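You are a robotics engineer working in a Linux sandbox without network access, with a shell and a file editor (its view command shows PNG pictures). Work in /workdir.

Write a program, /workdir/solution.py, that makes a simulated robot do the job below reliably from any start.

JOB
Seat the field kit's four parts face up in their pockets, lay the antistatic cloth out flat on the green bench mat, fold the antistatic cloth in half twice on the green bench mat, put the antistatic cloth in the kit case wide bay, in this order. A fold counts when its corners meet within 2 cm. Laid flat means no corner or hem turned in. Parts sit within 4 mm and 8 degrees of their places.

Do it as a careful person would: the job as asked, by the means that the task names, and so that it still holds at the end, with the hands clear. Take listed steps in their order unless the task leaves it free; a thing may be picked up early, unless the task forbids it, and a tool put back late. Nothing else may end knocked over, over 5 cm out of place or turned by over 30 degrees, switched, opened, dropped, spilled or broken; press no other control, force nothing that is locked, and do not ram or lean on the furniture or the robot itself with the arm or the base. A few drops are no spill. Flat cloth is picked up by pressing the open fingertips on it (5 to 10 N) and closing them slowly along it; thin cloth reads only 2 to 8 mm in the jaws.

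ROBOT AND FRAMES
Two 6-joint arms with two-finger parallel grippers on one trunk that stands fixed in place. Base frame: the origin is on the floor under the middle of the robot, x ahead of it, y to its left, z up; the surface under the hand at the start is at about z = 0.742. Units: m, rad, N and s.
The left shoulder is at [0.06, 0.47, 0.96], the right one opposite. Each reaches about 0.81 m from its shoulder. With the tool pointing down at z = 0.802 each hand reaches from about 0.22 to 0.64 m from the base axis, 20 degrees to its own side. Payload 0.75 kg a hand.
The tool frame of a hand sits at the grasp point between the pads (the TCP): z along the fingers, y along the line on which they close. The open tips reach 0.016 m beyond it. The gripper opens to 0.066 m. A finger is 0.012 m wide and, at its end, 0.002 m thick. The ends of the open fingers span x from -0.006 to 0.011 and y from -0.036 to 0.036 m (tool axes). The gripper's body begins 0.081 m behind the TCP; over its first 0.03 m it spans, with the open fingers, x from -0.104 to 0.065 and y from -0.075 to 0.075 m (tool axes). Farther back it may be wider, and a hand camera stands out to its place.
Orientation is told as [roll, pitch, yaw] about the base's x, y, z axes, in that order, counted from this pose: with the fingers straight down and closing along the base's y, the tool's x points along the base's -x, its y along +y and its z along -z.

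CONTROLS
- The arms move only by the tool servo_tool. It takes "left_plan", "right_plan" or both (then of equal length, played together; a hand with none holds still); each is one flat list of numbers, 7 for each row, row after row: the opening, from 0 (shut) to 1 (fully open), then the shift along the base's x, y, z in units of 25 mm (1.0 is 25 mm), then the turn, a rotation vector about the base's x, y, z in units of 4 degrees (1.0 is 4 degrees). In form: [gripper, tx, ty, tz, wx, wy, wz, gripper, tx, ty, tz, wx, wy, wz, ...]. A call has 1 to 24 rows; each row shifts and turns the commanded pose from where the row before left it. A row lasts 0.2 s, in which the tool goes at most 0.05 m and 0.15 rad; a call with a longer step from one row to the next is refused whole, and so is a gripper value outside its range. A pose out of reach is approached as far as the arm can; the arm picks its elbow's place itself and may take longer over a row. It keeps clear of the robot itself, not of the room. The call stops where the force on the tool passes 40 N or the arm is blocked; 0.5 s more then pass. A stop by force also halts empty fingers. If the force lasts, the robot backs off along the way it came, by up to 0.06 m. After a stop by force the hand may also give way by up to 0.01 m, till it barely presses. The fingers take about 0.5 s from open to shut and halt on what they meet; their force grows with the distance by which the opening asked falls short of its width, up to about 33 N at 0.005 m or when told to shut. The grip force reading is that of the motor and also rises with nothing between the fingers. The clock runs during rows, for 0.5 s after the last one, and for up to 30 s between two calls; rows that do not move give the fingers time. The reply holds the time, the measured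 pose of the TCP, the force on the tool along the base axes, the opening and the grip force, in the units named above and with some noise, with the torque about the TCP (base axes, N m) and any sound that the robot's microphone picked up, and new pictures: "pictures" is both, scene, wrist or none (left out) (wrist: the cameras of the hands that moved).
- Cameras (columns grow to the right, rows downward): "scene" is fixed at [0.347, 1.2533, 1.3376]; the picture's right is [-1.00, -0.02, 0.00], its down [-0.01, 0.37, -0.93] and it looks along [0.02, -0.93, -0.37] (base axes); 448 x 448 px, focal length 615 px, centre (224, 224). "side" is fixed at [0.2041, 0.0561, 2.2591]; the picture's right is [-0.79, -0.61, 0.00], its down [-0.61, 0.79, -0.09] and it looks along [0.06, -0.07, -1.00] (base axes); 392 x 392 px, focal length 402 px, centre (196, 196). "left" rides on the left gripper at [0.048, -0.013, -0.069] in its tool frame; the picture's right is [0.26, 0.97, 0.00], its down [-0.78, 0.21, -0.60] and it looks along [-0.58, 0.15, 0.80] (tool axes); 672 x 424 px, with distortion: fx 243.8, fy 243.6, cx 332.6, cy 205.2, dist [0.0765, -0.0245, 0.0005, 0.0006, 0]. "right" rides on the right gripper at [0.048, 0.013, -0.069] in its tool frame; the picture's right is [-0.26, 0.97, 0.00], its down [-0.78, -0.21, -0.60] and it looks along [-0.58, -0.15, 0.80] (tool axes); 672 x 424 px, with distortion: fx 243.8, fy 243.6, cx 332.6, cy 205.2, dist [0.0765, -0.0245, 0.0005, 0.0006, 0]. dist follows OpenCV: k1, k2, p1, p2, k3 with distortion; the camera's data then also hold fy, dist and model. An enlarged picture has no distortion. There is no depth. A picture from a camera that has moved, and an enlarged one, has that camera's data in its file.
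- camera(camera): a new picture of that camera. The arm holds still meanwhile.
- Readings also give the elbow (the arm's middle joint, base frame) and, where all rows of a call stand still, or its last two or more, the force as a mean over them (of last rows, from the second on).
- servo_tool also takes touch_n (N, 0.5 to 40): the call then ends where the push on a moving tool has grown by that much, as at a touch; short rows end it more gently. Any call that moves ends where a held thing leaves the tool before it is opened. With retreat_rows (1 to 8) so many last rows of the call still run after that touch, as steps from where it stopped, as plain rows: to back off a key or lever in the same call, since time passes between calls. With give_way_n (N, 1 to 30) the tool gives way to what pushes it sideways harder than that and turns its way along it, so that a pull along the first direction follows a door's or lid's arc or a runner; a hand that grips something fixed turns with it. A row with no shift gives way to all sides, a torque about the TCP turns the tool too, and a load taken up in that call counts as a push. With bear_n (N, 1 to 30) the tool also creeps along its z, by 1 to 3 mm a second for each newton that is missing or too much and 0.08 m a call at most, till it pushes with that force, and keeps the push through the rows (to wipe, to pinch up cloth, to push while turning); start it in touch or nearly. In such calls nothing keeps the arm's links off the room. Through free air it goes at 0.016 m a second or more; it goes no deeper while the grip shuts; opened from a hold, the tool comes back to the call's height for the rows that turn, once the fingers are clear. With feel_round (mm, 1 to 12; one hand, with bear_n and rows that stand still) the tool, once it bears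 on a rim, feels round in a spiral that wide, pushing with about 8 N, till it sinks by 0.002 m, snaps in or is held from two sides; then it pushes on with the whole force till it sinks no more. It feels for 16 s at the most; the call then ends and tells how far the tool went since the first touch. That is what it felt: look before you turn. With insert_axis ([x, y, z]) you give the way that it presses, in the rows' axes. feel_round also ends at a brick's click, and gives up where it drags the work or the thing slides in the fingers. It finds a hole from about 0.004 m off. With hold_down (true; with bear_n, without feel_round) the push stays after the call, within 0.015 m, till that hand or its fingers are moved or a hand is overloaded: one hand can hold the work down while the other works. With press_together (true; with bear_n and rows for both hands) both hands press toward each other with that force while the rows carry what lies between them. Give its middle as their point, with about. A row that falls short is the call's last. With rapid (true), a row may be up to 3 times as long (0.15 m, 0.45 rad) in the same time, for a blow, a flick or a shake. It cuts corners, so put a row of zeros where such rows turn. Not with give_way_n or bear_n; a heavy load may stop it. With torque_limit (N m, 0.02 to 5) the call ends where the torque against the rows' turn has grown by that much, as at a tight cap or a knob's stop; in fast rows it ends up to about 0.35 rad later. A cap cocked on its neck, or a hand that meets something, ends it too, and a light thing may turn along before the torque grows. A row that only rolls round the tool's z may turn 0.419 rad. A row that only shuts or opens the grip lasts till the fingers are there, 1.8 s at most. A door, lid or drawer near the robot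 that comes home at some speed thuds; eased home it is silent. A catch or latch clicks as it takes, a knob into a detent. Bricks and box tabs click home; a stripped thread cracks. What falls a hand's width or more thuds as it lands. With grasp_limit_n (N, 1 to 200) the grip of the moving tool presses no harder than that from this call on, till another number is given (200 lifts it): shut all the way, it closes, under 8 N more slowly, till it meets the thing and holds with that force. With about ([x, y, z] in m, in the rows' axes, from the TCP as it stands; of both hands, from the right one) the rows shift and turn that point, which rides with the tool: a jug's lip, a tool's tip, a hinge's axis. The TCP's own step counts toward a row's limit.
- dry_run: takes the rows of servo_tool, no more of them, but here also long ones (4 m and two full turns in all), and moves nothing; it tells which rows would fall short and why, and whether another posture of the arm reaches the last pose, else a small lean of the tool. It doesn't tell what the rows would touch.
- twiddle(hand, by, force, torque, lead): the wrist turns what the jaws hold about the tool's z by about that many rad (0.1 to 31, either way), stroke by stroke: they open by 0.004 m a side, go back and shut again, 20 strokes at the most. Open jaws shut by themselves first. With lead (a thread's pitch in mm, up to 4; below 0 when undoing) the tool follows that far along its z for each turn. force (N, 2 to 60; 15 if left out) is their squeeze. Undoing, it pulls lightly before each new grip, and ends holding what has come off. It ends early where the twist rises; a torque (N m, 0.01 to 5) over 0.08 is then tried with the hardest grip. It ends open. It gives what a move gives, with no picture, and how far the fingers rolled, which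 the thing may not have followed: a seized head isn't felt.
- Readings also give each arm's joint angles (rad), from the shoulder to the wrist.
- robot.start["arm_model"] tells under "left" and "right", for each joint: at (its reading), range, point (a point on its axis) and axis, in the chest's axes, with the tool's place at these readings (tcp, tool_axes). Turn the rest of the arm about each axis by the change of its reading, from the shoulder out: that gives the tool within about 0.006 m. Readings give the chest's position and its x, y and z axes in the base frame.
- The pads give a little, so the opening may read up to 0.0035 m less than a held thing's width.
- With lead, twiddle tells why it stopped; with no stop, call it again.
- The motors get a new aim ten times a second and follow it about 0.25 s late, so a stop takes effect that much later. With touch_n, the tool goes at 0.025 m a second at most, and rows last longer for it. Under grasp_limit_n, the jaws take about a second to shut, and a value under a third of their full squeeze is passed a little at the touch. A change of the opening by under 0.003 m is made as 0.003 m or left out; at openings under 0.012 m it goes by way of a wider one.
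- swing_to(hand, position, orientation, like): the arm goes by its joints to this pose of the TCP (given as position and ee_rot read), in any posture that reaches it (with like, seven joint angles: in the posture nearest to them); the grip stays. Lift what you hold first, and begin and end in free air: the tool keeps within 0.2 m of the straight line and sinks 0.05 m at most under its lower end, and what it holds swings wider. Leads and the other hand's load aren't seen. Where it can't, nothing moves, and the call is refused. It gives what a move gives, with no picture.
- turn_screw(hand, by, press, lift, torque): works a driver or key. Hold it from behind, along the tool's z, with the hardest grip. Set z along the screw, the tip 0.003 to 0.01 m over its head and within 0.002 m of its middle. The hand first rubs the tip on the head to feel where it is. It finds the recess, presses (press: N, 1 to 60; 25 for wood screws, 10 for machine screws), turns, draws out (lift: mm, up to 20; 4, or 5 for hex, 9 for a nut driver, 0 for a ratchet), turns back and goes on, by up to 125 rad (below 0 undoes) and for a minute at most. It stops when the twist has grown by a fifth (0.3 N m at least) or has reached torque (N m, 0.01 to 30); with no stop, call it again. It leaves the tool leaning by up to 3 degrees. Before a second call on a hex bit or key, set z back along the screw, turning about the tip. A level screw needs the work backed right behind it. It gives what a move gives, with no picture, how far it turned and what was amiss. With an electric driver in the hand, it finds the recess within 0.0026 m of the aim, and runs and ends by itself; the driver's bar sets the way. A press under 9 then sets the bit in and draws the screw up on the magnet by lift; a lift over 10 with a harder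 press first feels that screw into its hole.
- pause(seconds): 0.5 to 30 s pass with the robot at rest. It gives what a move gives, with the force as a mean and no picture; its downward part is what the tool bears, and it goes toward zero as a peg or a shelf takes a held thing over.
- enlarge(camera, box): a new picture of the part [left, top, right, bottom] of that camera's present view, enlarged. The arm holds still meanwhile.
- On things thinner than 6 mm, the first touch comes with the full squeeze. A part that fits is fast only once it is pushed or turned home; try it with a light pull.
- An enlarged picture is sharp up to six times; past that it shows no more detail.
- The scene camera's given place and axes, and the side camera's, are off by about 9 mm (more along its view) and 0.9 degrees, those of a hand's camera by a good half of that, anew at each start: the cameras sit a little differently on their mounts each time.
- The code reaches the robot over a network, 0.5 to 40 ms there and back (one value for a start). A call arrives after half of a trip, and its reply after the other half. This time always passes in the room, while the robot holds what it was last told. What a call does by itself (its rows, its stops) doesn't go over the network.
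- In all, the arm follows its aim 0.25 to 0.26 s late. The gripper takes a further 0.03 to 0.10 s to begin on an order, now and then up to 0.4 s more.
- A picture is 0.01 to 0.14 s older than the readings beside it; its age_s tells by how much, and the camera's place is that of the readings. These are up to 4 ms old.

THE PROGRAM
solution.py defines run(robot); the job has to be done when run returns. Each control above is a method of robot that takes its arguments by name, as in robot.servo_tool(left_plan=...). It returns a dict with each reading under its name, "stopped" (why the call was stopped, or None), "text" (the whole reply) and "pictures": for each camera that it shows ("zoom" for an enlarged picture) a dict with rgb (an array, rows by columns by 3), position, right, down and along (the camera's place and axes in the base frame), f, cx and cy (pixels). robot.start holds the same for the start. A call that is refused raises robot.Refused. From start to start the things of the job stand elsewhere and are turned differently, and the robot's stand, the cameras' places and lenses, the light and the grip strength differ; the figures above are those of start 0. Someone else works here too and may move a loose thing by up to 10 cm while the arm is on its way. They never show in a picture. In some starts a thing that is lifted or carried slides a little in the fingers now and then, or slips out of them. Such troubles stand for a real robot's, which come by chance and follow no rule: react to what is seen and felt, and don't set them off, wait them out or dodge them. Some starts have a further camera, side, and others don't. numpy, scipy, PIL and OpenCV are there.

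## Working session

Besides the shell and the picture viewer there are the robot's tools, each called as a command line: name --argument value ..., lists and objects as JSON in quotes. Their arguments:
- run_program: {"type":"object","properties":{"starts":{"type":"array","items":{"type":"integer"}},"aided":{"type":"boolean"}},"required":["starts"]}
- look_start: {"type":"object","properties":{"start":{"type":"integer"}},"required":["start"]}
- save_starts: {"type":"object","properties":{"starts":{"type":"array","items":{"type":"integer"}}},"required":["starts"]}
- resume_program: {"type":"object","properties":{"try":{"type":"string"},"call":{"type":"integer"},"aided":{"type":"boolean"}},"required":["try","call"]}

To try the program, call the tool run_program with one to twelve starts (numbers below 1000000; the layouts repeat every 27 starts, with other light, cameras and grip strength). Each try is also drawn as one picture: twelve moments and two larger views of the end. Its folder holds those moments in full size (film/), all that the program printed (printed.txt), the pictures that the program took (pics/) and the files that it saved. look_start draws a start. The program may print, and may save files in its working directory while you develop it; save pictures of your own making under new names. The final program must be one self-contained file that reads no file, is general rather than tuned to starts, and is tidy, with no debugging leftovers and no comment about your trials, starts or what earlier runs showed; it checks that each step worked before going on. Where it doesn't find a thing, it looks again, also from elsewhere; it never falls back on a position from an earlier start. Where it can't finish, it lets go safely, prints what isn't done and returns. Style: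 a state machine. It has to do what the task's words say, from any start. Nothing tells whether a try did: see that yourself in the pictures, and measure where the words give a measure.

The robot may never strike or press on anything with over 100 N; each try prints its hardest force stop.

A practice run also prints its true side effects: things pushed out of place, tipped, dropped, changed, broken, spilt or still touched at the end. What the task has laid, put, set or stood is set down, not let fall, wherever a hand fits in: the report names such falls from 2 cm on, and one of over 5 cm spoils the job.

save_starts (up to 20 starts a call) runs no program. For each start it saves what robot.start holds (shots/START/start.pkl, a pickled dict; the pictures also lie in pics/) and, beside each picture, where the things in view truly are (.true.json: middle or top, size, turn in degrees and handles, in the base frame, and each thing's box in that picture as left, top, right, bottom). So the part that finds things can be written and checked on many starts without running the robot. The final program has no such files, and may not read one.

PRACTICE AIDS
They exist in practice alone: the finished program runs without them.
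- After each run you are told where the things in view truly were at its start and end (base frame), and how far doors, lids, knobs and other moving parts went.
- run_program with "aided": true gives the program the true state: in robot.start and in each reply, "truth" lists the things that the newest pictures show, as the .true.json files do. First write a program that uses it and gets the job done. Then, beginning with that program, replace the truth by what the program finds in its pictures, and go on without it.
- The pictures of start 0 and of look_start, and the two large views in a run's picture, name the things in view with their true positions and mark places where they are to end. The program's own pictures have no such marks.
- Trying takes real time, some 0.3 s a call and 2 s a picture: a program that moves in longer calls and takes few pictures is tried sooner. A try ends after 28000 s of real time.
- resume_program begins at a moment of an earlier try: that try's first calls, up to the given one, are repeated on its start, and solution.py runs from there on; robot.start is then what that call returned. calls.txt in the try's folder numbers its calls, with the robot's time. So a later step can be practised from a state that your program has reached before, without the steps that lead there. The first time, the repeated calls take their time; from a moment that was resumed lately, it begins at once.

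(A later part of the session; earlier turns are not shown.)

```bash
cd /workdir && cat src/70_fold.py
```

```text
# ---------------------------------------------------------------- folding

def ridge(centre, across, opening):
    return Pinch(centre - across * opening / 2, across, opening, 0.0)


def fold_once(rig, mat, shape):
    """Pinches up the cloth's middle line at both sides, lets the halves hang together and lays them down."""
    near_left, near_right, far_right, far_left = shape.corners()
    middles = {rig.left: (near_left + far_left) / 2, rig.right: (near_right + far_right) / 2}
    along = unit(middles[rig.left] - middles[rig.right])
    held = take_up(rig, mat, {
        arm: [ridge(middles[arm] - arm.side * inset * along + X.bias * left_of(along), -left_of(along), opening) for inset, opening in X.ridges]
        for arm in rig.arms})
    if not held:
        raise Trouble("the cloth's middle can't be pinched up")
    pair = Pair(rig, mat, held)
    pair.span += X.stretch
    depth = CLOTH_SIDE / 2 - np.mean([pinch.opening for pinch in held.values()]) / 2
    tow = max(mat.right + CLOTH_SIDE - X.over - X.lefty, 0)
    last = np.array([mat.near + 0.178 + X.slant * tow, mat.right + CLOTH_SIDE / 2 - X.over])
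    log('held', [held[arm].held - middles[arm] for arm in rig.arms], [arm.gap for arm in rig.arms])
    stations = [(last - [ahead, 0], depth * height + 0.012, np.pi / 2) for ahead, height in X.lay]
    pair.carry([(pair.centre, 0.1, pair.angle), (pair.centre, depth + 0.04, pair.angle), (stations[0][0], depth + 0.04, np.pi / 2)], 0.1)
    rig.grip({arm: 0 for arm in rig.arms}, 4)
    log('hang', K())  # dev
    pair.carry(stations, 0.08)
    log('laid', K())  # dev
    let_go(rig, rig.arms, (0.5, 0))
    return last - [depth / 2, 0]


def best_path(scores, toll):
    """The column in each row along the connected path with the highest sum; each step aside costs the toll."""
    totals, steps = scores[0], []
    for row in scores[1:]:
        choices = np.stack([np.r_[-np.inf, totals[:-1]] - toll, totals, np.r_[totals[1:], -np.inf] - toll])
        steps.append(choices.argmax(0) - 1)
        totals = choices.max(0) + row
    path = [totals.argmax()]
    for step in steps[::-1]:
        path.append(path[-1] + step[path[-1]])
    return np.array(path[::-1])


def layer_edges(view, mat, start, along, inward):
    """How far inward of a line the cloth's outline and its top layer's edge run.

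    Seen aslant from outside, the top layer begins with a sharp rise in brightness. Where an edge arches
    up it seems farther in, so its outermost stretches count.
    """
    depths = np.arange(-0.03, 0.075, 0.0005)
    places = start + np.arange(0, 0.07, 0.001)[:, None, None] * along + depths[:, None] * inward
    rgb, shown = view.colours(np.dstack([places, np.full(places.shape[:2], mat.level + 0.003)]))
    cloth = shrink(cloth_mask(rgb) & shown, 1)
    rims, rows = cloth.argmax(1), np.arange(len(cloth))
    usable = cloth.any(1) & shown[rows, np.maximum(rims - 6, 0)] & shown[rows, np.minimum(rims + 40, len(depths) - 1)]
    if usable.sum() < 20:
        raise Trouble("the cloth's edge isn't in view")
    bright = np.log(smooth(rgb[..., 0], 1.0) + 5)
    rise = np.roll(bright, -2, 1) - np.roll(bright, 2, 1)
    rise -= np.maximum(np.minimum(np.roll(rise, 6, 1), np.roll(rise, -6, 1)), 0)
    rise = np.clip(rise, -0.05, 0.15) * (np.cumsum(cloth, 1) > 6) * shrink(shown & cloth, 4)
    rise[:, -8:] = 0
    path = best_path(rise, 0.03)
    edges = np.where(gaussian_filter1d(rise[rows, path], 6) > X.band, path, rims)
    W.dbg = rgb, rims, path, gaussian_filter1d(rise[rows, path], 6), edges  # dev
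    return [np.percentile(depths[found[usable]], 30) for found in (rims, edges)]


def corner_pose(arm, mat, corner, ways):
    """A pose from which the hand's camera sees a corner aslant from outside."""
    axes = tool_axes(heading(ways.sum(0)), 0.4)
    eye = at(corner + 0.01 * ways.sum(0), mat.level) - 0.2 * axes @ unit([-0.18, 0, 1])
    return eye + axes @ (arm.TIP - arm.mount[0]), axes


def corner_layers(rig, mat, corners, ways):
    """How far inside each hand's corner the outline and the top layer lie, along both ways in."""
    for arm in corners:
        arm.opening = FULL_OPENING
    rig.travel({arm: corner_pose(arm, mat, corners[arm], ways[arm]) for arm in corners})
    found = {}
    for arm, corner in corners.items():
        view, (up, across) = rig.look(arm), ways[arm]
        first = layer_edges(view, mat, corner + 0.025 * across, across, up)
        second = layer_edges(view, mat, corner + (max(first[1], 0) + 0.012) * up, up, across)
        found[arm] = np.array([first, second]).T
        log('layers', arm.name, found[arm].ravel() * 1e3, corner, up, K())
    return found


def rub(rig, mat, strokes):
    """Presses each hand's fingertips lightly on a spot of the top layer and slides it by a shift."""
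    poses = {arm: within_reach(arm, at(spot, mat.level + 0.014), arm.yaw, mat) for arm, (spot, _) in strokes.items()}
    for arm in strokes:
        arm.opening = 0.014
    rig.move({arm: [(tip + 0.03 * UP, axes), (tip, axes)] for arm, (tip, axes) in poses.items()}, 0.12)
    rig.settle(poses, 0.003, 2)
    rig.move({arm: [(tip - 0.014 * UP, axes)] for arm, (tip, axes) in poses.items()}, 0.03)
    rig.grip({arm: arm.opening for arm in strokes}, 6, bear_n=X.rub)
    start, led = {arm: arm.pose()[0] for arm in strokes}, {arm: np.zeros(3) for arm in strokes}

    def slid(arm):
        return (arm.pose()[0] - start[arm]) * [1, 1, 0]
    for _ in range(14):
        behind = {arm: at(shift, 0) - slid(arm) for arm, (_, shift) in strokes.items()}
        leads = {arm: rest * min(0.8, 0.006 / np.linalg.norm(rest)) for arm, rest in behind.items()
                 if rest[:2] @ unit(strokes[arm][1]) > 0.0015}
        if not leads or rig.shift({arm: [(arm.opening, lead / 2)] * 2 for arm, lead in leads.items()}, bear_n=X.rub):
            break
        for arm, lead in leads.items():
            led[arm] += lead
    for arm in strokes: log('rub', arm.name, strokes[arm][1] * 1e3, slid(arm) * 1e3, led[arm] * 1e3, (start[arm] - poses[arm][0]) * 1e3)  # dev
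    rig.shift({arm: [(arm.opening, 0.7 * (slid(arm) - led[arm]) + 0.004 * UP)] + [(arm.opening, 0.012 * UP)] * 3 for arm in strokes})


def even_out(rig, mat, corners, along):
    """Draws the strip's top layer out till it lies on the lower one at the given hands' corners.

    A top layer that hides the lower one is first drawn back. Returns the outline's and the top layer's
    corner at each hand, or None if they don't come to meet.
    """
    up, both = -left_of(along), len(corners) == 2
    ways = {arm: np.array([up, -arm.side * along]) for arm in corners}
    uncoverings = {arm: 2 for arm in corners}
    for _ in range(9):
        found = corner_layers(rig, mat, corners, ways)
        short, inset = ({arm: np.diff(found[arm][:, way])[0] for arm in corners} for way in (0, 1))
        slant = both * sum(arm.side * short[arm] for arm in corners)
        aside = both * (-1.15 * sum(arm.side * inset[arm] for arm in corners) - X.aside)
        for arm in corners:
            arm.yaw = heading(ways[arm].sum(0))
        hidden = [arm for arm in corners if short[arm] < 0.0035 and uncoverings[arm] > 0]
        if hidden:
            rub(rig, mat, {arm: (corners[arm] + [0.115, 0.035] @ ways[arm], 0.01 * up) for arm in hidden})
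            uncoverings = {arm: uncoverings[arm] - (arm in hidden) for arm in corners}
        elif max(short.values()) < (X.even if both else 0.011) and abs(aside) < X.even2:
            return {arm: corners[arm] + found[arm] @ ways[arm] for arm in corners}
        else:
            pulls = {arm: 0.85 * max(short[arm] - X.shy, 0) + 0.15 * arm.side * slant for arm in corners}
            rub(rig, mat, {arm: (corners[arm] + (found[arm][1] + 0.03) @ ways[arm], (arm.side * 0.001 - aside) * along - pulls[arm] * up)
                           for arm in corners})
            uncoverings = {arm: int(np.hypot(pulls[arm], aside) > 0.011) for arm in corners}
    return None


def fold_again(rig, mat, corners):
    """Takes both layers at the strip's open right corner and swings that half over onto the left one.

    The end juts over the mat's edge, so the outer finger gets below the lower layer. The swing runs low and
    wide, which keeps the far corner from rolling under, and the hand leans into it so as not to kink the cloth.
    Returns the packet's open corner and the ways along its edges from there.
    """
    left, arm = rig.arms
    near_left, near_right = corners[left][0], corners[arm][0]
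    inward = unit(near_left - near_right)
    along = -left_of(inward)
    bite = max(X.bite2, 0.006 - MAT_HALF[1] - mat.to_local(near_right)[1])
    pinches = [Pinch(near_right + (X.inset2 + more) * along, inward, bite + more / 2, X.margin2, X.drop) for more in (0, 0.008, 0.016)]
    log('overhang', -MAT_HALF[1] - mat.to_local(near_right)[1], near_right, near_left, K())
    X.force = X.force2  # dev
    held = take_up(rig, mat, {arm: pinches}, 0.015, TWO_LAYERS)
    X.force = 5; rig.robot.camera(camera='right'); log('taken', arm.gap, K())  # dev
    if not held:
        raise Trouble("the strip's end can't be taken up")
    grasp = held[arm]
    inset = (grasp.spot - near_right) @ along
    tow = -max(near_left[1] - X.lefty, 0.01) * (inward + X.slant * along)
    start = grasp.held + tow
    rig.move({arm: [(at(start, mat.level + 0.025), grasp.pose[1])]}, 0.06)
    evened = even_out(rig, mat, {left: near_left + tow}, inward)
    if not evened:
        raise Trouble("the strip's layers have shifted")
    near_left = evened[left].mean(0)
    rig.travel({left: parked(left)})
    inward = unit(near_left + inset * along - start)
    along = -left_of(inward)
    goal = near_left + inset * along - (grasp.bite - X.out2) * inward

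    def station(share, aside, height, swing, lean):
        return within_reach(arm, at(start + share * (goal - start) + aside * along, mat.level + height),
                            heading(along) + swing, mat, [(direction(heading(inward) + swing), lean)])
    for step in X.arc:
        if rig.move({arm: [station(*step)]}, 0.08) or arm.gap < EMPTY_JAWS:
            raise Trouble("the strip's end didn't come along")
        log('arc', step[0], arm.gap, 'lean %.2f' % (-arm.pose()[1][:2, 2] @ direction(heading(inward) + step[3])), K()); step[0] > X.show and scene_zoom(rig, at(near_left + 0.08 * along - 0.1 * inward, mat.level + 0.03), 0.3)  # dev
    rig.settle({arm: station(*X.arc[-1])}, 0.0015, 4)
    log('placed', arm.pose()[0], goal, K())
    withdraw(rig, arm)
    log('open', K())
    uncurl(rig, mat, arm, near_left, inward, X.brush)
    rig.travel({arm: parked(arm)})
    return near_left, np.array([along, -inward])


def corners_meet(rig, mat, corner, ways):
    """Whether the packet's top layer reaches its open corner."""
    rim, top = corner_layers(rig, mat, {rig.left: corner}, {rig.left: ways})[rig.left]
    log('AFTER', np.r_[rim, top] * 1e3); zoom(rig, rig.left, corner + 0.03 * ways.sum(0), 0.1)  # dev
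    return distance(rim, top) < 0.024


def uncurl(rig, mat, arm, corner, outward, height):
    """One finger skids away from the packet's open corner, holding the other just high enough to brush it flat."""
    arm.opening = FULL_OPENING
    tip = at(corner + (0.014 - FULL_OPENING / 2) * outward - X.side * left_of(outward), mat.level + 0.008)
    pose = within_reach(arm, tip, heading(outward) - np.pi / 2, mat, [(outward, height / FULL_OPENING)])
    rig.move({arm: [(tip + lift * UP, pose[1]) for lift in (0.06, 0.015)]}, 0.15)
    rig.settle({arm: (tip + 0.012 * UP, pose[1])}, 0.002, 3)
    rig.move({arm: [(tip - 0.004 * UP, pose[1])]}, 0.03)
    rig.grip({arm: FULL_OPENING}, 6, bear_n=X.rub)
    for _ in range(3):
        log('uncurl', (arm.pose()[0] - tip) * 1e3, 'rise %.4f' % (-FULL_OPENING * arm.pose()[1][:2, 2] @ outward), K())
        astray = cross(outward, arm.pose()[0] - tip) * left_of(outward)
        rig.shift({arm: [(FULL_OPENING, at(0.02 * outward - astray, 0) / 4)] * 4}, bear_n=X.rub)
    log('uncurl', (arm.pose()[0] - tip) * 1e3, 'rise %.4f' % (-FULL_OPENING * arm.pose()[1][:2, 2] @ outward), K())
    rig.shift({arm: [(FULL_OPENING, 0.012 * UP)] * 4})


def closed_corner_pinches(shape, pointing):
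    """Pinches on the packet's corner that points about this way from its middle."""
    corner = max(shape.corners(), key=lambda corner: corner @ direction(pointing))
    inward = unit(shape.corners().mean(0) - corner)
    return [Pinch(shape.edge_near(corner)[0], inward, bite, 0.008) for bite in (X.biteC, X.biteC + 0.008)]


def swivel_path(mat, start, pointing):
    """The gentlest left-hand bend that ends where both hands reach, and the way the trailing packet points along it."""
    last_y = min(0.03, mat.left - 0.06)
    for slip in np.arange(0.2, 1.5, 0.02):
        path, ways = [start], [pointing]
        while path[-1][1] < last_y and len(path) < 50:
            bend = min(slip, X.most - ways[-1])
            path.append(path[-1] + 0.01 * direction(ways[-1] + bend + 0.035 * np.sin(bend)))
            ways.append(ways[-1] + 0.01 * np.sin(bend) / 0.15)
        if path[-1][1] >= last_y and path[-1][0] < 0.555 + 0.6 * last_y:
            break
    log('slip', slip)
    return path, ways


def bring_round(rig, mat, pinches):
    """Draws the packet by its closed corner into the left hand's reach. Returns where it then lies."""
    arm = rig.right
    held = take_up(rig, mat, {arm: pinches}, 0.025)
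    if not held:
        raise Trouble("the packet can't be taken up")
    path, pointing = swivel_path(mat, held[arm].held, heading(-held[arm].inward))
    heights = np.r_[np.full(len(path) - 1, X.low), 0.012]
    poses = [within_reach(arm, at(point, mat.level + height), arm.yaw + way - pointing[0], mat) for point, way, height in zip(path, pointing, heights)]
    if rig.move({arm: poses}, 0.07) or arm.gap < EMPTY_JAWS:
        raise Trouble("the packet didn't come along")
    log('round', K(), path[-1], pointing[-1])
    let_go(rig, [arm], 0.3 * direction(pointing[-1]), 0.03)
    return path[-1] - 0.1 * direction(pointing[-1])


def stow(rig, mat, shape, pinches):
    """Takes the packet by its closed corner and draws it low over the case's rim into the bay."""
    arm = rig.left
    held = take_up(rig, mat, {arm: pinches})
    if not held:
        raise Trouble("the packet can't be taken up")
    start, bay = held[arm].held, mat.case.to_base(BAY_CENTRE)
    diagonal, last_leg = direction(mat.case.yaw + 0.85), direction(mat.case.yaw + 0.6)
    goal = bay + diagonal * (distance(start, shape.corners().mean(0)) + 0.005)
    bend = goal - 0.1 * last_leg
    stations = [(start + 0.04 * direction(1.4), 0.07), (bend - 0.05 * direction(1.3), X.high), (bend, X.high)]
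    if distance(start, goal) < 0.15:
        stations = [(start, 0.05)]
    stations += [(goal - 0.03 * last_leg, 0.055), (goal, 0.022)]
    for point, height in stations:
        if rig.move({arm: [within_reach(arm, at(point, mat.level + height), arm.yaw, mat)]}, 0.08) or arm.gap < EMPTY_JAWS:
            raise Trouble("the packet didn't come along")
        log('stow', K())  # dev
    let_go(rig, [arm], 0.3 * diagonal, 0.02)
    return bay


def is_strip(shape):
    return 0.42 < shape.cover < 0.56


def is_packet(shape):
    return 0.22 < shape.cover < 0.31 and shape.length < 0.28


def lies_in_bay(shape, mat):
    beyond = outside(mat.case, shape.points, BAY_HALF, BAY_CENTRE)
    log('bay?', beyond.max(), np.mean(beyond < 0.002))
    return np.mean(beyond < 0.002) > 0.85 or distance(shape.centre, mat.case.to_base(BAY_CENTRE)) < 0.02
```

```bash
cd /workdir && cat src/50_pinch.py
```

```text
# ---------------------------------------------------------------- taking up cloth

GRIPPER_BODY = np.array([[x, y * side, -0.097] for x, y in ((-0.104, 0.04), (0.0, 0.075), (0.065, 0.05)) for side in (1, -1)])
LEAST_HAND_GAP = 0.012
EMPTY_JAWS = 0.0012
TWO_LAYERS = 0.00195
KIT_HEIGHT = 0.042


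def leaned(axes, towards, angle):
    """The tool with its body leaning towards a level direction."""
    return turn(np.cross(UP, at(unit(towards), 0)) * angle) @ axes


def outside(frame, points, half, centre=0.0):
    """How far the points lie outside an oblong; negative within it."""
    return (abs(frame.to_local(points)[..., :2] - centre) - half).max(-1)


def headroom(mat, tip, axes):
    """How far the gripper's body stays above the bench, and above the case with the parts in it."""
    points = tip + GRIPPER_BODY @ axes.T
    over_case = outside(mat.case, points, CASE.size[:2] / 2) < 0.025
    over_parts = mat.case.to_local(points)[:, 0] < BAY_CENTRE[0] - BAY_HALF + 0.01
    return (points[:, 2] - mat.level - over_case * np.where(over_parts, KIT_HEIGHT, CASE.size[2])).min()


def bare_for_fingers(mat, points):
    return bool(np.all((outside(mat.case, points, CASE.size[:2] / 2) > 0.012) | (outside(mat.case, points, BAY_HALF, BAY_CENTRE) < -0.012)))


def within_reach(arm, tip, yaw, mat, leans=()):
    """The pose nearest to the wanted one that the arm reaches with the gripper's body clear."""
    bearing = arm.bearing(tip)
    outwards = direction(bearing)
    changes = sorted(itertools.product(np.arange(-0.6, 1.5, 0.05), (0, 0.3, 0.6, 1.0)), key=lambda c: abs(c[0]) + c[1])
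    for shortfall in np.arange(0, 0.4, 0.01):
        for tilt, untwist in changes:
            axes = tool_axes(bearing + np.clip(yaw - bearing, untwist - 2.9, 2.9 - untwist))
            for towards, angle in (*leans, (-outwards, tilt)):
                axes = leaned(axes, towards, angle)
            point = tip - at(outwards, 0) * shortfall
            rise = max(0, 0.008 - headroom(mat, point, axes))
            if rise < 0.012 + shortfall and arm.reaches(point + rise * UP, axes):
                return point + rise * UP, axes
    raise Trouble("the %s hand can't get there" % arm.name)


def shifted(arm, shift):
    """The tool's pose moved by the shift, leaning back or falling short as its reach demands."""
    tip, axes = arm.pose()
    outwards = direction(arm.bearing(tip))
    for shortfall, tilt in itertools.product(np.arange(0, 0.1, 0.01), np.arange(0, 0.3, 0.05)):
        pose = tip + shift - at(outwards, 0) * shortfall, leaned(axes, -outwards, tilt)
        if arm.reaches(*pose):
            return pose
    return tip + shift, axes


class Pinch:
    """Cloth is taken at an edge: the inner finger lands a bite inside it and the outer one a margin outside.

    With a margin the outer finger sweeps the edge up, with all its layers, while the inner one stays put.
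    Without one both fingers stand on the cloth and gather its top layer.
    """

    def __init__(self, edge, inward, bite, margin=0.006, drop=0.0):
        self.edge, self.inward, self.bite, self.margin = edge, unit(inward), bite, margin
        self.scoops, self.drop = margin > 0, drop
        self.opening = self.yaw = self.tilt = self.closing = self.pose = self.held = self.spot = self.depth = None

    def plan(self, arm, mat, lean=0.0):
        """Finds a pose with both fingertips on the level and room to press. Tells whether there is one."""
        bearing = arm.bearing(self.edge)
        off_line = wrap(bearing - heading(self.inward) - np.pi / 2, np.pi)
        choices = itertools.product(np.arange(0, min(0.7, abs(off_line)) + 0.01, 0.1),
                                    np.arange(lean, 0.76, 0.05))
        for twist, tilt in sorted(choices, key=lambda choice: 2 * choice[0] + choice[1]):
            self.yaw = bearing - off_line + twist * np.sign(off_line)
            self.closing = direction(heading(self.inward) + twist * np.sign(off_line))
            margin = self.margin + 0.005 * np.tan(twist) * self.scoops
            self.opening = self.bite + margin
            tip, axes = at(self.edge + self.closing * (self.bite - margin) / 2, mat.level), tool_axes(self.yaw, tilt)
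            if (all(arm.reaches(tip + axes[:, 2] * depth, axes) for depth in (0.02, -0.05))
                    and arm.joints_for(tip, axes)[2] > 0.62 and headroom(mat, tip, axes) > 0.006
                    and bare_for_fingers(mat, self.edge + np.outer([-margin, self.bite], self.closing))):
                self.pose, self.tilt = (tip + 0.006 * UP, leaned(axes, -self.closing, self.roll(0))), tilt
                return True
        return False

    def roll(self, share):
        """The lean that keeps the outer finger on the mat when this share of the opening is closed."""
        if self.drop:
            return (self.drop if self.opening * (1 - share) > self.bite - X.caught else X.after) / self.opening
        return self.scoops * min((X.thick - X.sink * share) / (self.opening * (1 - share) + 0.002), X.maxroll)

    def roll_rows(self, arm, angle, shift=np.zeros(3), count=2):
        spin = np.cross(at(self.closing, 0), UP) * angle
        return [(arm.opening, (shift + 1e-4 * UP - np.cross(spin, self.pose[1] @ arm.TIP)) / count, spin / count)] * count

    def slide(self):
        return at(self.closing, 0) * self.opening / 2 * self.scoops


def plan_pinches(rig, mat, pinches):
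    """Plans the pinches so that the two grippers stay apart. Tells whether that works."""
    for lean in np.arange(0, 0.72, 0.05):
        if not all(pinch.plan(arm, mat, lean) for arm, pinch in pinches.items()):
            return False
        poses = [[(pinches[arm].pose[0] + shift, pinches[arm].pose[1]) for shift in (0.03 * UP, pinches[arm].slide())]
                 if arm in pinches else [arm.pose()] for arm in rig.arms]
        if min(hand_gap(*pair) for pair in itertools.product(*poses)) > LEAST_HAND_GAP:
            return True
    return False


def close_on_cloth(rig, pinches):
    """Presses the open fingers down, then in turns slides each tool as its pinch asks and shuts it a little."""
    force = X.force
    start = {arm: arm.pose()[0] for arm in pinches}
    rig.grip({arm: arm.opening for arm in pinches}, 7, bear_n=force)
    pressed = {arm: arm.pose()[0] for arm in pinches}  # dev
    led = {arm: np.zeros(3) for arm in pinches}
    count = int(np.ceil(max(pinch.opening for pinch in pinches.values()) / X.step))
    track = {arm: [] for arm in pinches}  # dev

    def slid(arm):
        return (arm.pose()[0] - start[arm]) * [1, 1, 0]
    for step in range(count - 1):
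        for attempt in range(X.attempts):
            rows = {}
            for arm, pinch in pinches.items():
                way = at(pinch.closing, 0)
                behind = pinch.slide() * (step + 1) / (count - 0.5) - slid(arm)
                lead = np.clip(behind @ way, 0, 0.006) * way + X.across * (behind - (behind @ way) * way)
                if attempt and np.linalg.norm(lead) < 0.002:
                    continue
                lead += way * X.lead * pinch.scoops * (step == 0)
                led[arm] += lead
                roll = pinch.roll((step + 0.5) / count) - pinch.roll(max(step - 0.5, 0) / count)
                rows[arm] = pinch.roll_rows(arm, roll * (not attempt), lead)
            if rows and rig.shift(rows, bear_n=force):
                led = {arm: slid(arm) for arm in pinches}
                rig.grip({arm: arm.opening for arm in pinches}, 4, bear_n=force)
        rig.shift({arm: [(pinch.opening * (1 - (step + 1) / count) * (step < count - 2), np.zeros(3))]
                   for arm, pinch in pinches.items()}, **X.pics)
        for arm in pinches: track[arm].append(int(round(slid(arm)[:2] @ pinches[arm].closing * 1e3)))  # dev
    for arm, pinch in pinches.items():
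        pinch.held = arm.pose()[0][:2]
        pinch.spot = start[arm][:2] + pinch.closing * pinch.opening / 2
        pinch.depth = (pinch.spot - pinch.edge) @ pinch.closing
        log('slid', arm.name, (pressed[arm] - start[arm])[:2] @ pinch.closing, slid(arm)[:2] @ pinch.closing, pinch.opening / 2, 'across', cross(pinch.closing, slid(arm)), X.force, X.thick, pinch.depth, track[arm])
    rig.shift({arm: [(0, at(0.6 * (slid(arm) - led[arm]), 0.008))] + [(0, 3e-5 * UP)] * 2 for arm in pinches})


def take_up(rig, mat, choices, lift=0.035, least_gap=EMPTY_JAWS):
    """Tries each arm's pinches in turn till all hold cloth. Returns the pinches that hold, or None."""
    waiting, held = {arm: list(pinches) for arm, pinches in choices.items()}, {}
    heights = 0.09, 0.025
    while waiting and all(waiting.values()):
        pinches = {arm: rest.pop(0) for arm, rest in waiting.items()}
        if X.vary: X.force, X.thick = X.vary()  # dev
        if not plan_pinches(rig, mat, pinches):
            log('no pose')
            break

        def above(height):
            return {arm: (pinch.pose[0] + height * UP, pinch.pose[1]) for arm, pinch in pinches.items()}
        for arm, pinch in pinches.items():
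            arm.opening, arm.yaw = pinch.opening, pinch.yaw
            draw([(pinch.pose[0][:2], arm.yaw, pinch.opening)])
        if rig.move({arm: [above(height)[arm] for height in heights] for arm in pinches}, 0.2):
            break
        heights = 0.025,
        rig.settle(above(0.018), 0.002, 2)
        rig.move({arm: [pose] for arm, pose in above(0).items()}, 0.06)
        rig.settle(above(0), 0.0015, 4)
        close_on_cloth(rig, pinches)
        rig.move({arm: [(at(pinch.held, mat.level + lift), pinch.pose[1])] for arm, pinch in pinches.items()}, 0.06)
        for arm, pinch in pinches.items():
            log('P', arm.name, 'scoop' if pinch.scoops else 'ridge', pinch.bite, 'tilt %.2f' % np.arccos(-pinch.pose[1][2, 2]), arm.gap, 'OK' if arm.gap > EMPTY_JAWS else 'fail')
            if arm.gap > least_gap:
                held[arm] = pinch
                del waiting[arm]
    if waiting:
        let_go(rig, list(choices))
        return None
    return held


def let_go(rig, arms, away=(0.0, 0.0), opening=0.028, clear=0.012):
    """Opens the fingers while drawing them away from the cloth's edge, and lifts the hands once they are clear of it."""
    for arm in arms:
        arm.opening = opening
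    rig.move({arm: [shifted(arm, at(away, 0) * 0.012)] for arm in arms}, 0.03)
    rig.grip({arm: opening for arm in arms})
    rig.move({arm: [shifted(arm, at(away, 0) * clear + height * UP) for height in (0.02, 0.07)] for arm in arms}, 0.12)


def withdraw(rig, arm, opening=0.02):
    """Lets go with a leaning hand: the upper finger lifts, then both slide back along their own length."""
    axes = arm.pose()[1]
    arm.opening = opening
    rig.move({arm: [shifted(arm, axes[:, 1] * np.sign(axes[2, 1]) * opening / 2)]}, 0.03)
    rig.move({arm: [shifted(arm, -0.025 * axes[:, 2])]}, 0.05)
    rig.move({arm: [shifted(arm, 0.07 * UP)]}, 0.12)


class Pair:
    """Both hands with cloth between them, moved as one. Its angle is that of the line from right to left."""

    def __init__(self, rig, mat, held):
        self.rig, self.mat = rig, mat
        left, right = (held[arm].held for arm in rig.arms)
        self.centre, self.span = (left + right) / 2, distance(left, right)
        self.angle = np.pi / 2 + wrap(heading(left - right) - np.pi / 2)
        self.twists = {arm: arm.yaw - self.angle for arm in rig.arms}

    def poses(self, centre, height, angle, pitch=(0.0, 0.0), splay=(0.0, 0.0), turns=(0.0, 0.0)):
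        """Pitch leans the tools' bodies to the left of the line; splay leans them apart, more so where needed."""
        along = direction(angle)
        for more in np.arange(0, 1.0, 0.1):
            poses = {arm: within_reach(arm, at(centre + along * arm.side * self.span / 2, self.mat.level + height),
                                       angle + self.twists[arm] + own_turn, self.mat,
                                       [(along * arm.side, own_splay + more), (left_of(along), own_pitch)])
                     for arm, own_pitch, own_splay, own_turn in zip(self.rig.arms, pitch, splay, turns)}
            if hand_gap(*poses.values()) > LEAST_HAND_GAP:
                return poses
        raise Trouble("the hands have no room side by side")

    def carry(self, stations, speed):
        poses = [self.poses(*station) for station in stations]
        stop = self.rig.move({arm: [pose[arm] for pose in poses] for arm in self.rig.arms}, speed)
        if stop:
            raise Trouble("carrying the cloth: " + stop)
        if min(arm.gap for arm in self.rig.arms) < EMPTY_JAWS:
            raise Trouble("the cloth slipped out of a hand")

    def arrive(self, *station):
        poses = self.poses(*station)
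        self.rig.move({arm: [pose] for arm, pose in poses.items()}, 0.05)
        self.rig.settle(poses, 0.0015, 4)


def put_cloth_down(rig, mat):
    """Whatever cloth the hands still hold is brought over the mat, lowered and let go."""
    holding = [arm for arm in rig.arms if arm.opening == 0 and arm.gap > EMPTY_JAWS]
    empty = [arm for arm in rig.arms if arm not in holding]
    for arm in empty:
        arm.opening = FULL_OPENING
        rig.move({arm: [shifted(arm, 0.06 * UP)]})
        rig.move({arm: [parked(arm)]})
    if holding:
        tips = np.array([arm.pose()[0] for arm in holding])
        middle = tips.mean(0)
        over = at(np.clip(middle[:2], mat.centre - [0.1, 0.1], mat.centre + [0.0, 0.05]), middle[2]) - middle
        for shift in (over, (mat.level + 0.025 - tips[:, 2].min()) * UP):
            rig.move({arm: [shifted(arm, shift)] for arm in holding}, 0.1)
        let_go(rig, holding)
```

```bash
cd /workdir && cat src/40_survey.py src/45_cloth.py
```

```text
# ---------------------------------------------------------------- calibration

BENCH_HEIGHT = 0.742
MAT_HALF = np.array([0.228, 0.218])
MAT_THICKNESS = 0.002
FINGER_EDGE = np.array([[-0.0067, 0.0, -0.004], [-0.0025, 0.0, 0.016], [0.0074, 0.0, 0.016],
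                        [0.0074, 0.0016, 0.016], [0.0109, 0.0125, -0.004]])
SIDES = np.array([[1.0, 0.0], [0.0, 1.0], [-1.0, 0.0], [0.0, -1.0]])
SURVEY_POSTURES = [(0.38, 0.1, 1.29, 0.0, -0.15), (0.50, 0.2, 1.21, -0.5, 0.0), (0.42, -0.25, 1.13, 0.5, 0.0),
                   (0.52, -0.3, 1.2, 0.2, -0.1), (0.55, -0.05, 1.12, -0.4, 0.4), (0.45, 0.15, 1.1, -0.9, 0.1)]


class Mat(Frame):
    """The bench mat: its place, the height of its top and its edges as seen from the robot."""

    def __init__(self, x, y, yaw, level):
        super().__init__(x, y, yaw)
        self.level, self.case = level, None
        (self.near, self.right), (self.far, self.left) = self.centre - MAT_HALF, self.centre + MAT_HALF


def find_camera_mount(arm, pictures):
    """Where the hand's camera sits, from the open fingers, which stay dark in all its pictures."""
    bright = np.median([picture["rgb"].max(-1) for picture in pictures], 0).astype(np.float32)
    view = View(pictures[0], *arm.told_mount)
    fingers = blobs(bright < (np.percentile(bright, 10) + np.median(bright[:120])) / 2, 3000)[:2]
    if len(fingers) < 2:
        raise Trouble("the fingers don't show in the %s camera" % arm.name)
    arm.fingers = grow(fingers[0] | fingers[1], 4)
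    fingers.sort(key=lambda mask: np.nonzero(mask)[1].mean())
    tips, edges, models = [], [], []
    for mask, side in zip(fingers, (-1, 1)):
        edge = outline(mask)
        tips.append(edge[np.argmax(edge @ (view.pixels([0, 0, 0.06]) - np.argwhere(mask).mean(0)[::-1]))])
        edge = edge[np.linalg.norm(edge - tips[-1], axis=1) < 50]
        edges.append(sharpen(bright, edge, outward(mask, edge), 3.0))
        models.append((FINGER_EDGE + [0, arm.gap / 2, 0]) * [1, side, 1])

    def tip_errors(shift):
        return (view.pixels(np.array([model[2] for model in models]) - shift) - tips).ravel()

    def edge_errors(shift):
        return np.concatenate([distance_to_path(edge, view.pixels(model - shift)) for edge, model in zip(edges, models)])

    rough = least_squares(tip_errors, np.zeros(3), x_scale=0.001)
    fine = least_squares(edge_errors, rough.x, x_scale=0.001, loss="soft_l1")
    if np.median(fine.fun) > 1.5:
        raise Trouble("the fingers' outline in the %s camera isn't clear" % arm.name)
    return arm.told_mount[0] + fine.x


def calibrate(pictures, height):
    """Fits both arms' joint offsets and the mat's place to the mat's border in all pictures."""
    arms = list(pictures)
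    seats, sightings = {}, []
    for arm in arms:
        arm.gains = white_balance([picture["rgb"].astype(np.float32) for picture in pictures[arm]])
        seats[arm] = find_camera_mount(arm, pictures[arm])
        for picture in pictures[arm]:
            view = arm.view(picture)
            points, along = mat_border(view)
            ground = view.on_level(points, height)
            tangent = (view.on_level(points + along, height) - ground)[:, :2]
            sightings.append((arm, arm.joints_at(picture), view.rays(points), ground[:, :2],
                              np.arctan2(tangent[:, 1], tangent[:, 0])))
    ground, angles = np.vstack([s[3] for s in sightings]), np.concatenate([s[4] for s in sightings])
    if len(ground) < 200:
        raise Trouble("too little of the mat's border is seen")
    yaw = np.angle(np.exp(4j * angles).sum()) / 4
    centre = np.percentile(ground, [5, 95], axis=0).mean(0)
    sides = [np.round((s[4] - yaw) / (np.pi / 2) + 1).astype(int) % 4 for s in sightings]
    first = np.r_[centre, yaw, height, MAT_HALF, np.zeros(18)]
    spread = np.r_[1.0, 1.0, 1.0, 0.004, 0.001, 0.001, np.tile([0.02, 0.015, 0.02, 0.05, 0.04, 0.06] + [0.008] * 3, 2)]

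    def apply(numbers):
        for arm, own in zip(arms, numbers[6:].reshape(2, 9)):
            arm.offsets, twist = own[:6].copy(), turn(own[6:])
            arm.mount = arm.TIP + twist @ (seats[arm] - arm.TIP), twist @ arm.told_mount[1]

    def errors(numbers):
        apply(numbers)
        mat, found = Frame(*numbers[:3]), []
        for (arm, joints, rays, _, _), side in zip(sightings, sides):
            eye, axes = arm.eye(joints)
            points = meet_level(eye, rays @ axes.T, numbers[3])
            beyond = (mat.to_local(points)[:, :2] * SIDES[side]).sum(1) - numbers[4:6][side % 2]
            found.append(beyond * 240 / np.linalg.norm(points - eye, axis=1))
        return np.concatenate(found)

    numbers = first
    for scale in (20.0, 4.0, 1.0):
        def weighed(x):
            found = errors(x)
            return np.r_[np.sign(found) * scale * np.sqrt(np.log1p((found / scale) ** 2)), 3 * (x - first) / spread]
        numbers = least_squares(weighed, numbers, x_scale=np.minimum(spread, 0.02), max_nfev=15).x
    found = abs(errors(numbers))
    if np.mean(found < 2.0) < 0.7:
        raise Trouble("the pictures of the mat don't agree")
    return Mat(*numbers[:4])


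def parked(arm):
    return np.array([0.27, 0.5 * arm.side, 1.05]), tool_axes(0.0)


def hanging_from(wrist, axes, arm):
    """The pose whose wrist is at the given point."""
    return wrist + axes[:, 2] * (arm.kin.hand + TIP_LENGTH), axes


def survey(rig, nudge=0.0):
    """Views the mat from several postures of each arm and calibrates on it."""
    border = []
    for arm in rig.arms:
        view = rig.look(arm)
        border.append(view.on_level(mat_border(view)[0], BENCH_HEIGHT)[:, :2])
    border = np.vstack(border)
    centre = np.percentile(border, [5, 95], axis=0).mean(0) if len(border) > 20 else np.array([0.5, 0.0])
    pictures = {}
    for arm, other in (rig.arms[::-1], rig.arms):
        pictures[arm], paths = [], {other: [parked(other)]}
        arm.opening = FULL_OPENING
        for radius, swing, height, twist, tilt in SURVEY_POSTURES:
            bearing = arm.bearing(centre) - arm.side * (swing + nudge)
            wrist = at(arm.kin.shoulder[:2] + radius * direction(bearing), height)
            yaw = (heading(centre - wrist[:2]) + bearing) / 2 - arm.side * twist
            rig.move({**paths, arm: [hanging_from(wrist, tool_axes(yaw, tilt), arm)]})
            pictures[arm].append(rig.picture(arm))
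            paths = {}
    return calibrate(pictures, BENCH_HEIGHT)


# ---------------------------------------------------------------- seeing the cloth

CLOTH_SIDE = 0.345


def cloth_mask(rgb):
    red, blue, bright = tints(rgb)
    return (red > 0.2) & (blue > -0.07) & (blue > 0.3 * red - 0.25) & (bright > 35)


def bench_mask(rgb):
    red, blue, bright = tints(rgb)
    return mat_mask(rgb) | ((abs(red - 0.13) < 0.15) & (blue < -0.1) & (bright > 60))


def chart_cloth(views, mat):
    """Where the views show cloth and where bare bench; the steepest view of a place counts most."""
    chart = Chart((mat.near - 0.1, mat.right - 0.38), (mat.far + 0.08, mat.left + 0.33), mat.level + 0.002, 0.0015)
    cloth = bench = total = 0
    shown_rgb = 0  # dev
    for view in views:
        rgb, shown = chart.draw(view)
        sight = chart.points - view.position
        weight = shrink(shown & (rgb.max(-1) > 38), 3) * (sight[..., 2] / np.linalg.norm(sight, axis=-1)) ** 12
        cloth, bench, total = cloth + weight * cloth_mask(rgb), bench + weight * bench_mask(rgb), total + weight
        shown_rgb = shown_rgb + weight[..., None] * rgb  # dev
    charted(chart, shown_rgb / (total[..., None] + 1e-20), mat)  # dev
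    return chart, grow(shrink(grow(cloth > total / 2, 2), 3), 1), bench > total / 2


class Tip:
    """A corner of an outline."""

    def __init__(self, index, point, inward, angle):
        self.index, self.point, self.inward, self.angle = index, point, inward, angle
        self.square = 1.3 < angle < 1.92


class Outline:
    """The cloth's outline on the bench, anticlockwise in even steps."""

    STEP = 0.003

    def __init__(self, points):
        points = gaussian_filter1d(points, 1.2, axis=0, mode="wrap")
        self.area = cross(points, np.roll(points, -1, 0)).sum() / 2
        points, self.area = points[::int(np.sign(self.area))], abs(self.area)
        points = np.vstack([points, points[:1]])
        way = np.r_[0, np.cumsum(np.linalg.norm(np.diff(points, axis=0), axis=1))]
        self.points = np.stack([np.interp(np.arange(0, way[-1], self.STEP), way, axis) for axis in points.T], 1)
        self.centre = self.points.mean(0)
        self.cover = self.area / CLOTH_SIDE ** 2
        self.length = np.linalg.norm(self.points[:, None] - self.points, axis=-1).max()
        back, ahead = (np.roll(self.points, shift, 0) - self.points for shift in (13, -13))
        angles = np.arctan2(cross(ahead, back), (back * ahead).sum(1)) % (2 * np.pi)
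        self.tips = []
        for i in np.argsort(angles):
            if self.tips and angles[i] > 2.5:
                break
            if all(distance(self.points[i], tip.point) > 0.03 for tip in self.tips):
                self.tips.append(Tip(i, self.points[i], unit(unit(back[i]) + unit(ahead[i])), angles[i]))

    def point(self, index):
        return self.points[index % len(self.points)]

    def holds(self, point):
        return cv2.pointPolygonTest(self.points.astype(np.float32), (float(point[0]), float(point[1])), False) > 0

    def edge(self, index):
        """The outline's point at this index and the way into the cloth from there."""
        return self.point(index + np.arange(-1, 2)).mean(0), left_of(unit(self.point(index + 6) - self.point(index - 6)))

    def edge_near(self, point):
        return self.edge(np.argmin(np.linalg.norm(self.points - point, axis=1)))

    def bow(self, first, last):
        piece = self.point(np.arange(min(first, last), max(first, last) + 1))
        return abs(cross(piece - piece[0], unit(piece[-1] - piece[0]))).max()

    def straight_from(self, tip, sense):
        """The index where the straight edge that leaves this corner ends, and the corner there, if any."""
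        steps = 8
        while steps < 135 and self.bow(tip.index, tip.index + sense * steps) < 0.005 + 0.04 * steps * self.STEP:
            steps += 1
        ahead = {(sense * (other.index - tip.index)) % len(self.points): other for other in self.tips}
        ends = [count for count in ahead if max(steps - 14, 0) < count <= steps + 2]
        if ends:
            return tip.index + sense * max(ends), ahead[max(ends)]
        return tip.index + sense * max(steps - 8, 6), None

    def corners(self):
        """The corners of the four-sided figure that fits: near left, near right, far right, far left."""
        box = cv2.boxPoints(cv2.minAreaRect(self.points.astype(np.float32))).astype(float)
        box = box[np.argsort([heading(corner - box.mean(0)) for corner in box])]
        lines = []
        for start, end in zip(box, np.roll(box, -1, 0)):
            along = (self.points - start) @ (end - start) / distance(start, end) ** 2
            side = self.points[(along > 0.1) & (along < 0.9) & (cross(unit(end - start), self.points - start) < 0.05)]
            side = side if len(side) > 5 else np.array([start, end])
            lines.append((side.mean(0), np.linalg.svd(side - side.mean(0))[2][0]))
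        found = np.array([p + u * cross(q - p, v) / cross(u, v) for (p, u), (q, v) in zip(np.roll(lines, 1, 0), lines)])
        return np.roll(found, -np.argmax(found @ [-1, 1]), 0)

    def corner_near(self, guess, ways):
        """Where the two edges that run along these ways from near the guess would meet, and their true ways."""
        lines = []
        for way, other in (ways, ways[::-1]):
            along, across = (self.points - guess) @ way, (self.points - guess) @ other
            side = self.points[(along > 0.03) & (along < 0.14) & (abs(across) < 0.04)]
            if len(side) < 15:
                raise Trouble("the cloth's corner isn't where it should be")
            line = np.linalg.svd(side - side.mean(0))[2][0]
            lines.append((side.mean(0), line * np.sign(line @ way)))
        (p, u), (q, v) = lines
        return p + u * cross(q - p, v) / cross(u, v), np.array([u, v])


def overhead(arm, target, tilt, height=1.35):
    """A pose from which the hand's camera looks down on the target."""
    bearing = arm.bearing(target)
    radius = np.clip(distance(target, arm.kin.shoulder) - 0.10, 0.2, 0.405 if arm.side < 0 else 0.355)
    return hanging_from(at(arm.kin.shoulder[:2] + radius * direction(bearing), height), tool_axes(bearing, tilt), arm)


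def see_cloth(rig, mat, guess):
    """The cloth's outline; looks again from elsewhere while it isn't seen whole from above."""
    left, right = rig.arms
    left.opening = right.opening = FULL_OPENING
    rig.travel({left: overhead(left, mat.centre + [-0.05, 0.05], 0.15), right: overhead(right, guess, -0.15)})
    views = [rig.look(left)]
    if guess[1] > mat.left:
        rig.travel({left: overhead(left, guess, 0.1)})
        views.append(rig.look(left))
    for elsewhere in (mat.centre + [0, -0.35], mat.centre, mat.centre + [0.1, 0.15], None):
        for tilt in (-0.15, 0.25):
            rig.travel({right: overhead(right, guess, tilt)})
            views.append(rig.look(right))
        chart, cloth, _ = chart_cloth(views, mat)
        patches = blobs(cloth, 3000)
        shape = Outline(chart.places(outline(patches[0]))) if patches else None
        if shape and (elsewhere is None or distance(shape.centre, guess) < 0.15):
            seen(rig, shape)  # dev
            return shape
        guess = shape.centre if shape else elsewhere
    raise Trouble("the cloth isn't to be seen")


def glance(rig, arm, mat, target):
    """The cloth's outline as one hand sees it from above the target."""
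    arm.opening = FULL_OPENING
    rig.travel({arm: overhead(arm, target, 0.15, 1.28)})
    chart, cloth, _ = chart_cloth([rig.look(arm)], mat)
    patches = blobs(cloth, 3000)
    if not patches:
        raise Trouble("the cloth isn't to be seen")
    seen(rig, None)  # dev
    return Outline(chart.places(outline(patches[0])))
```

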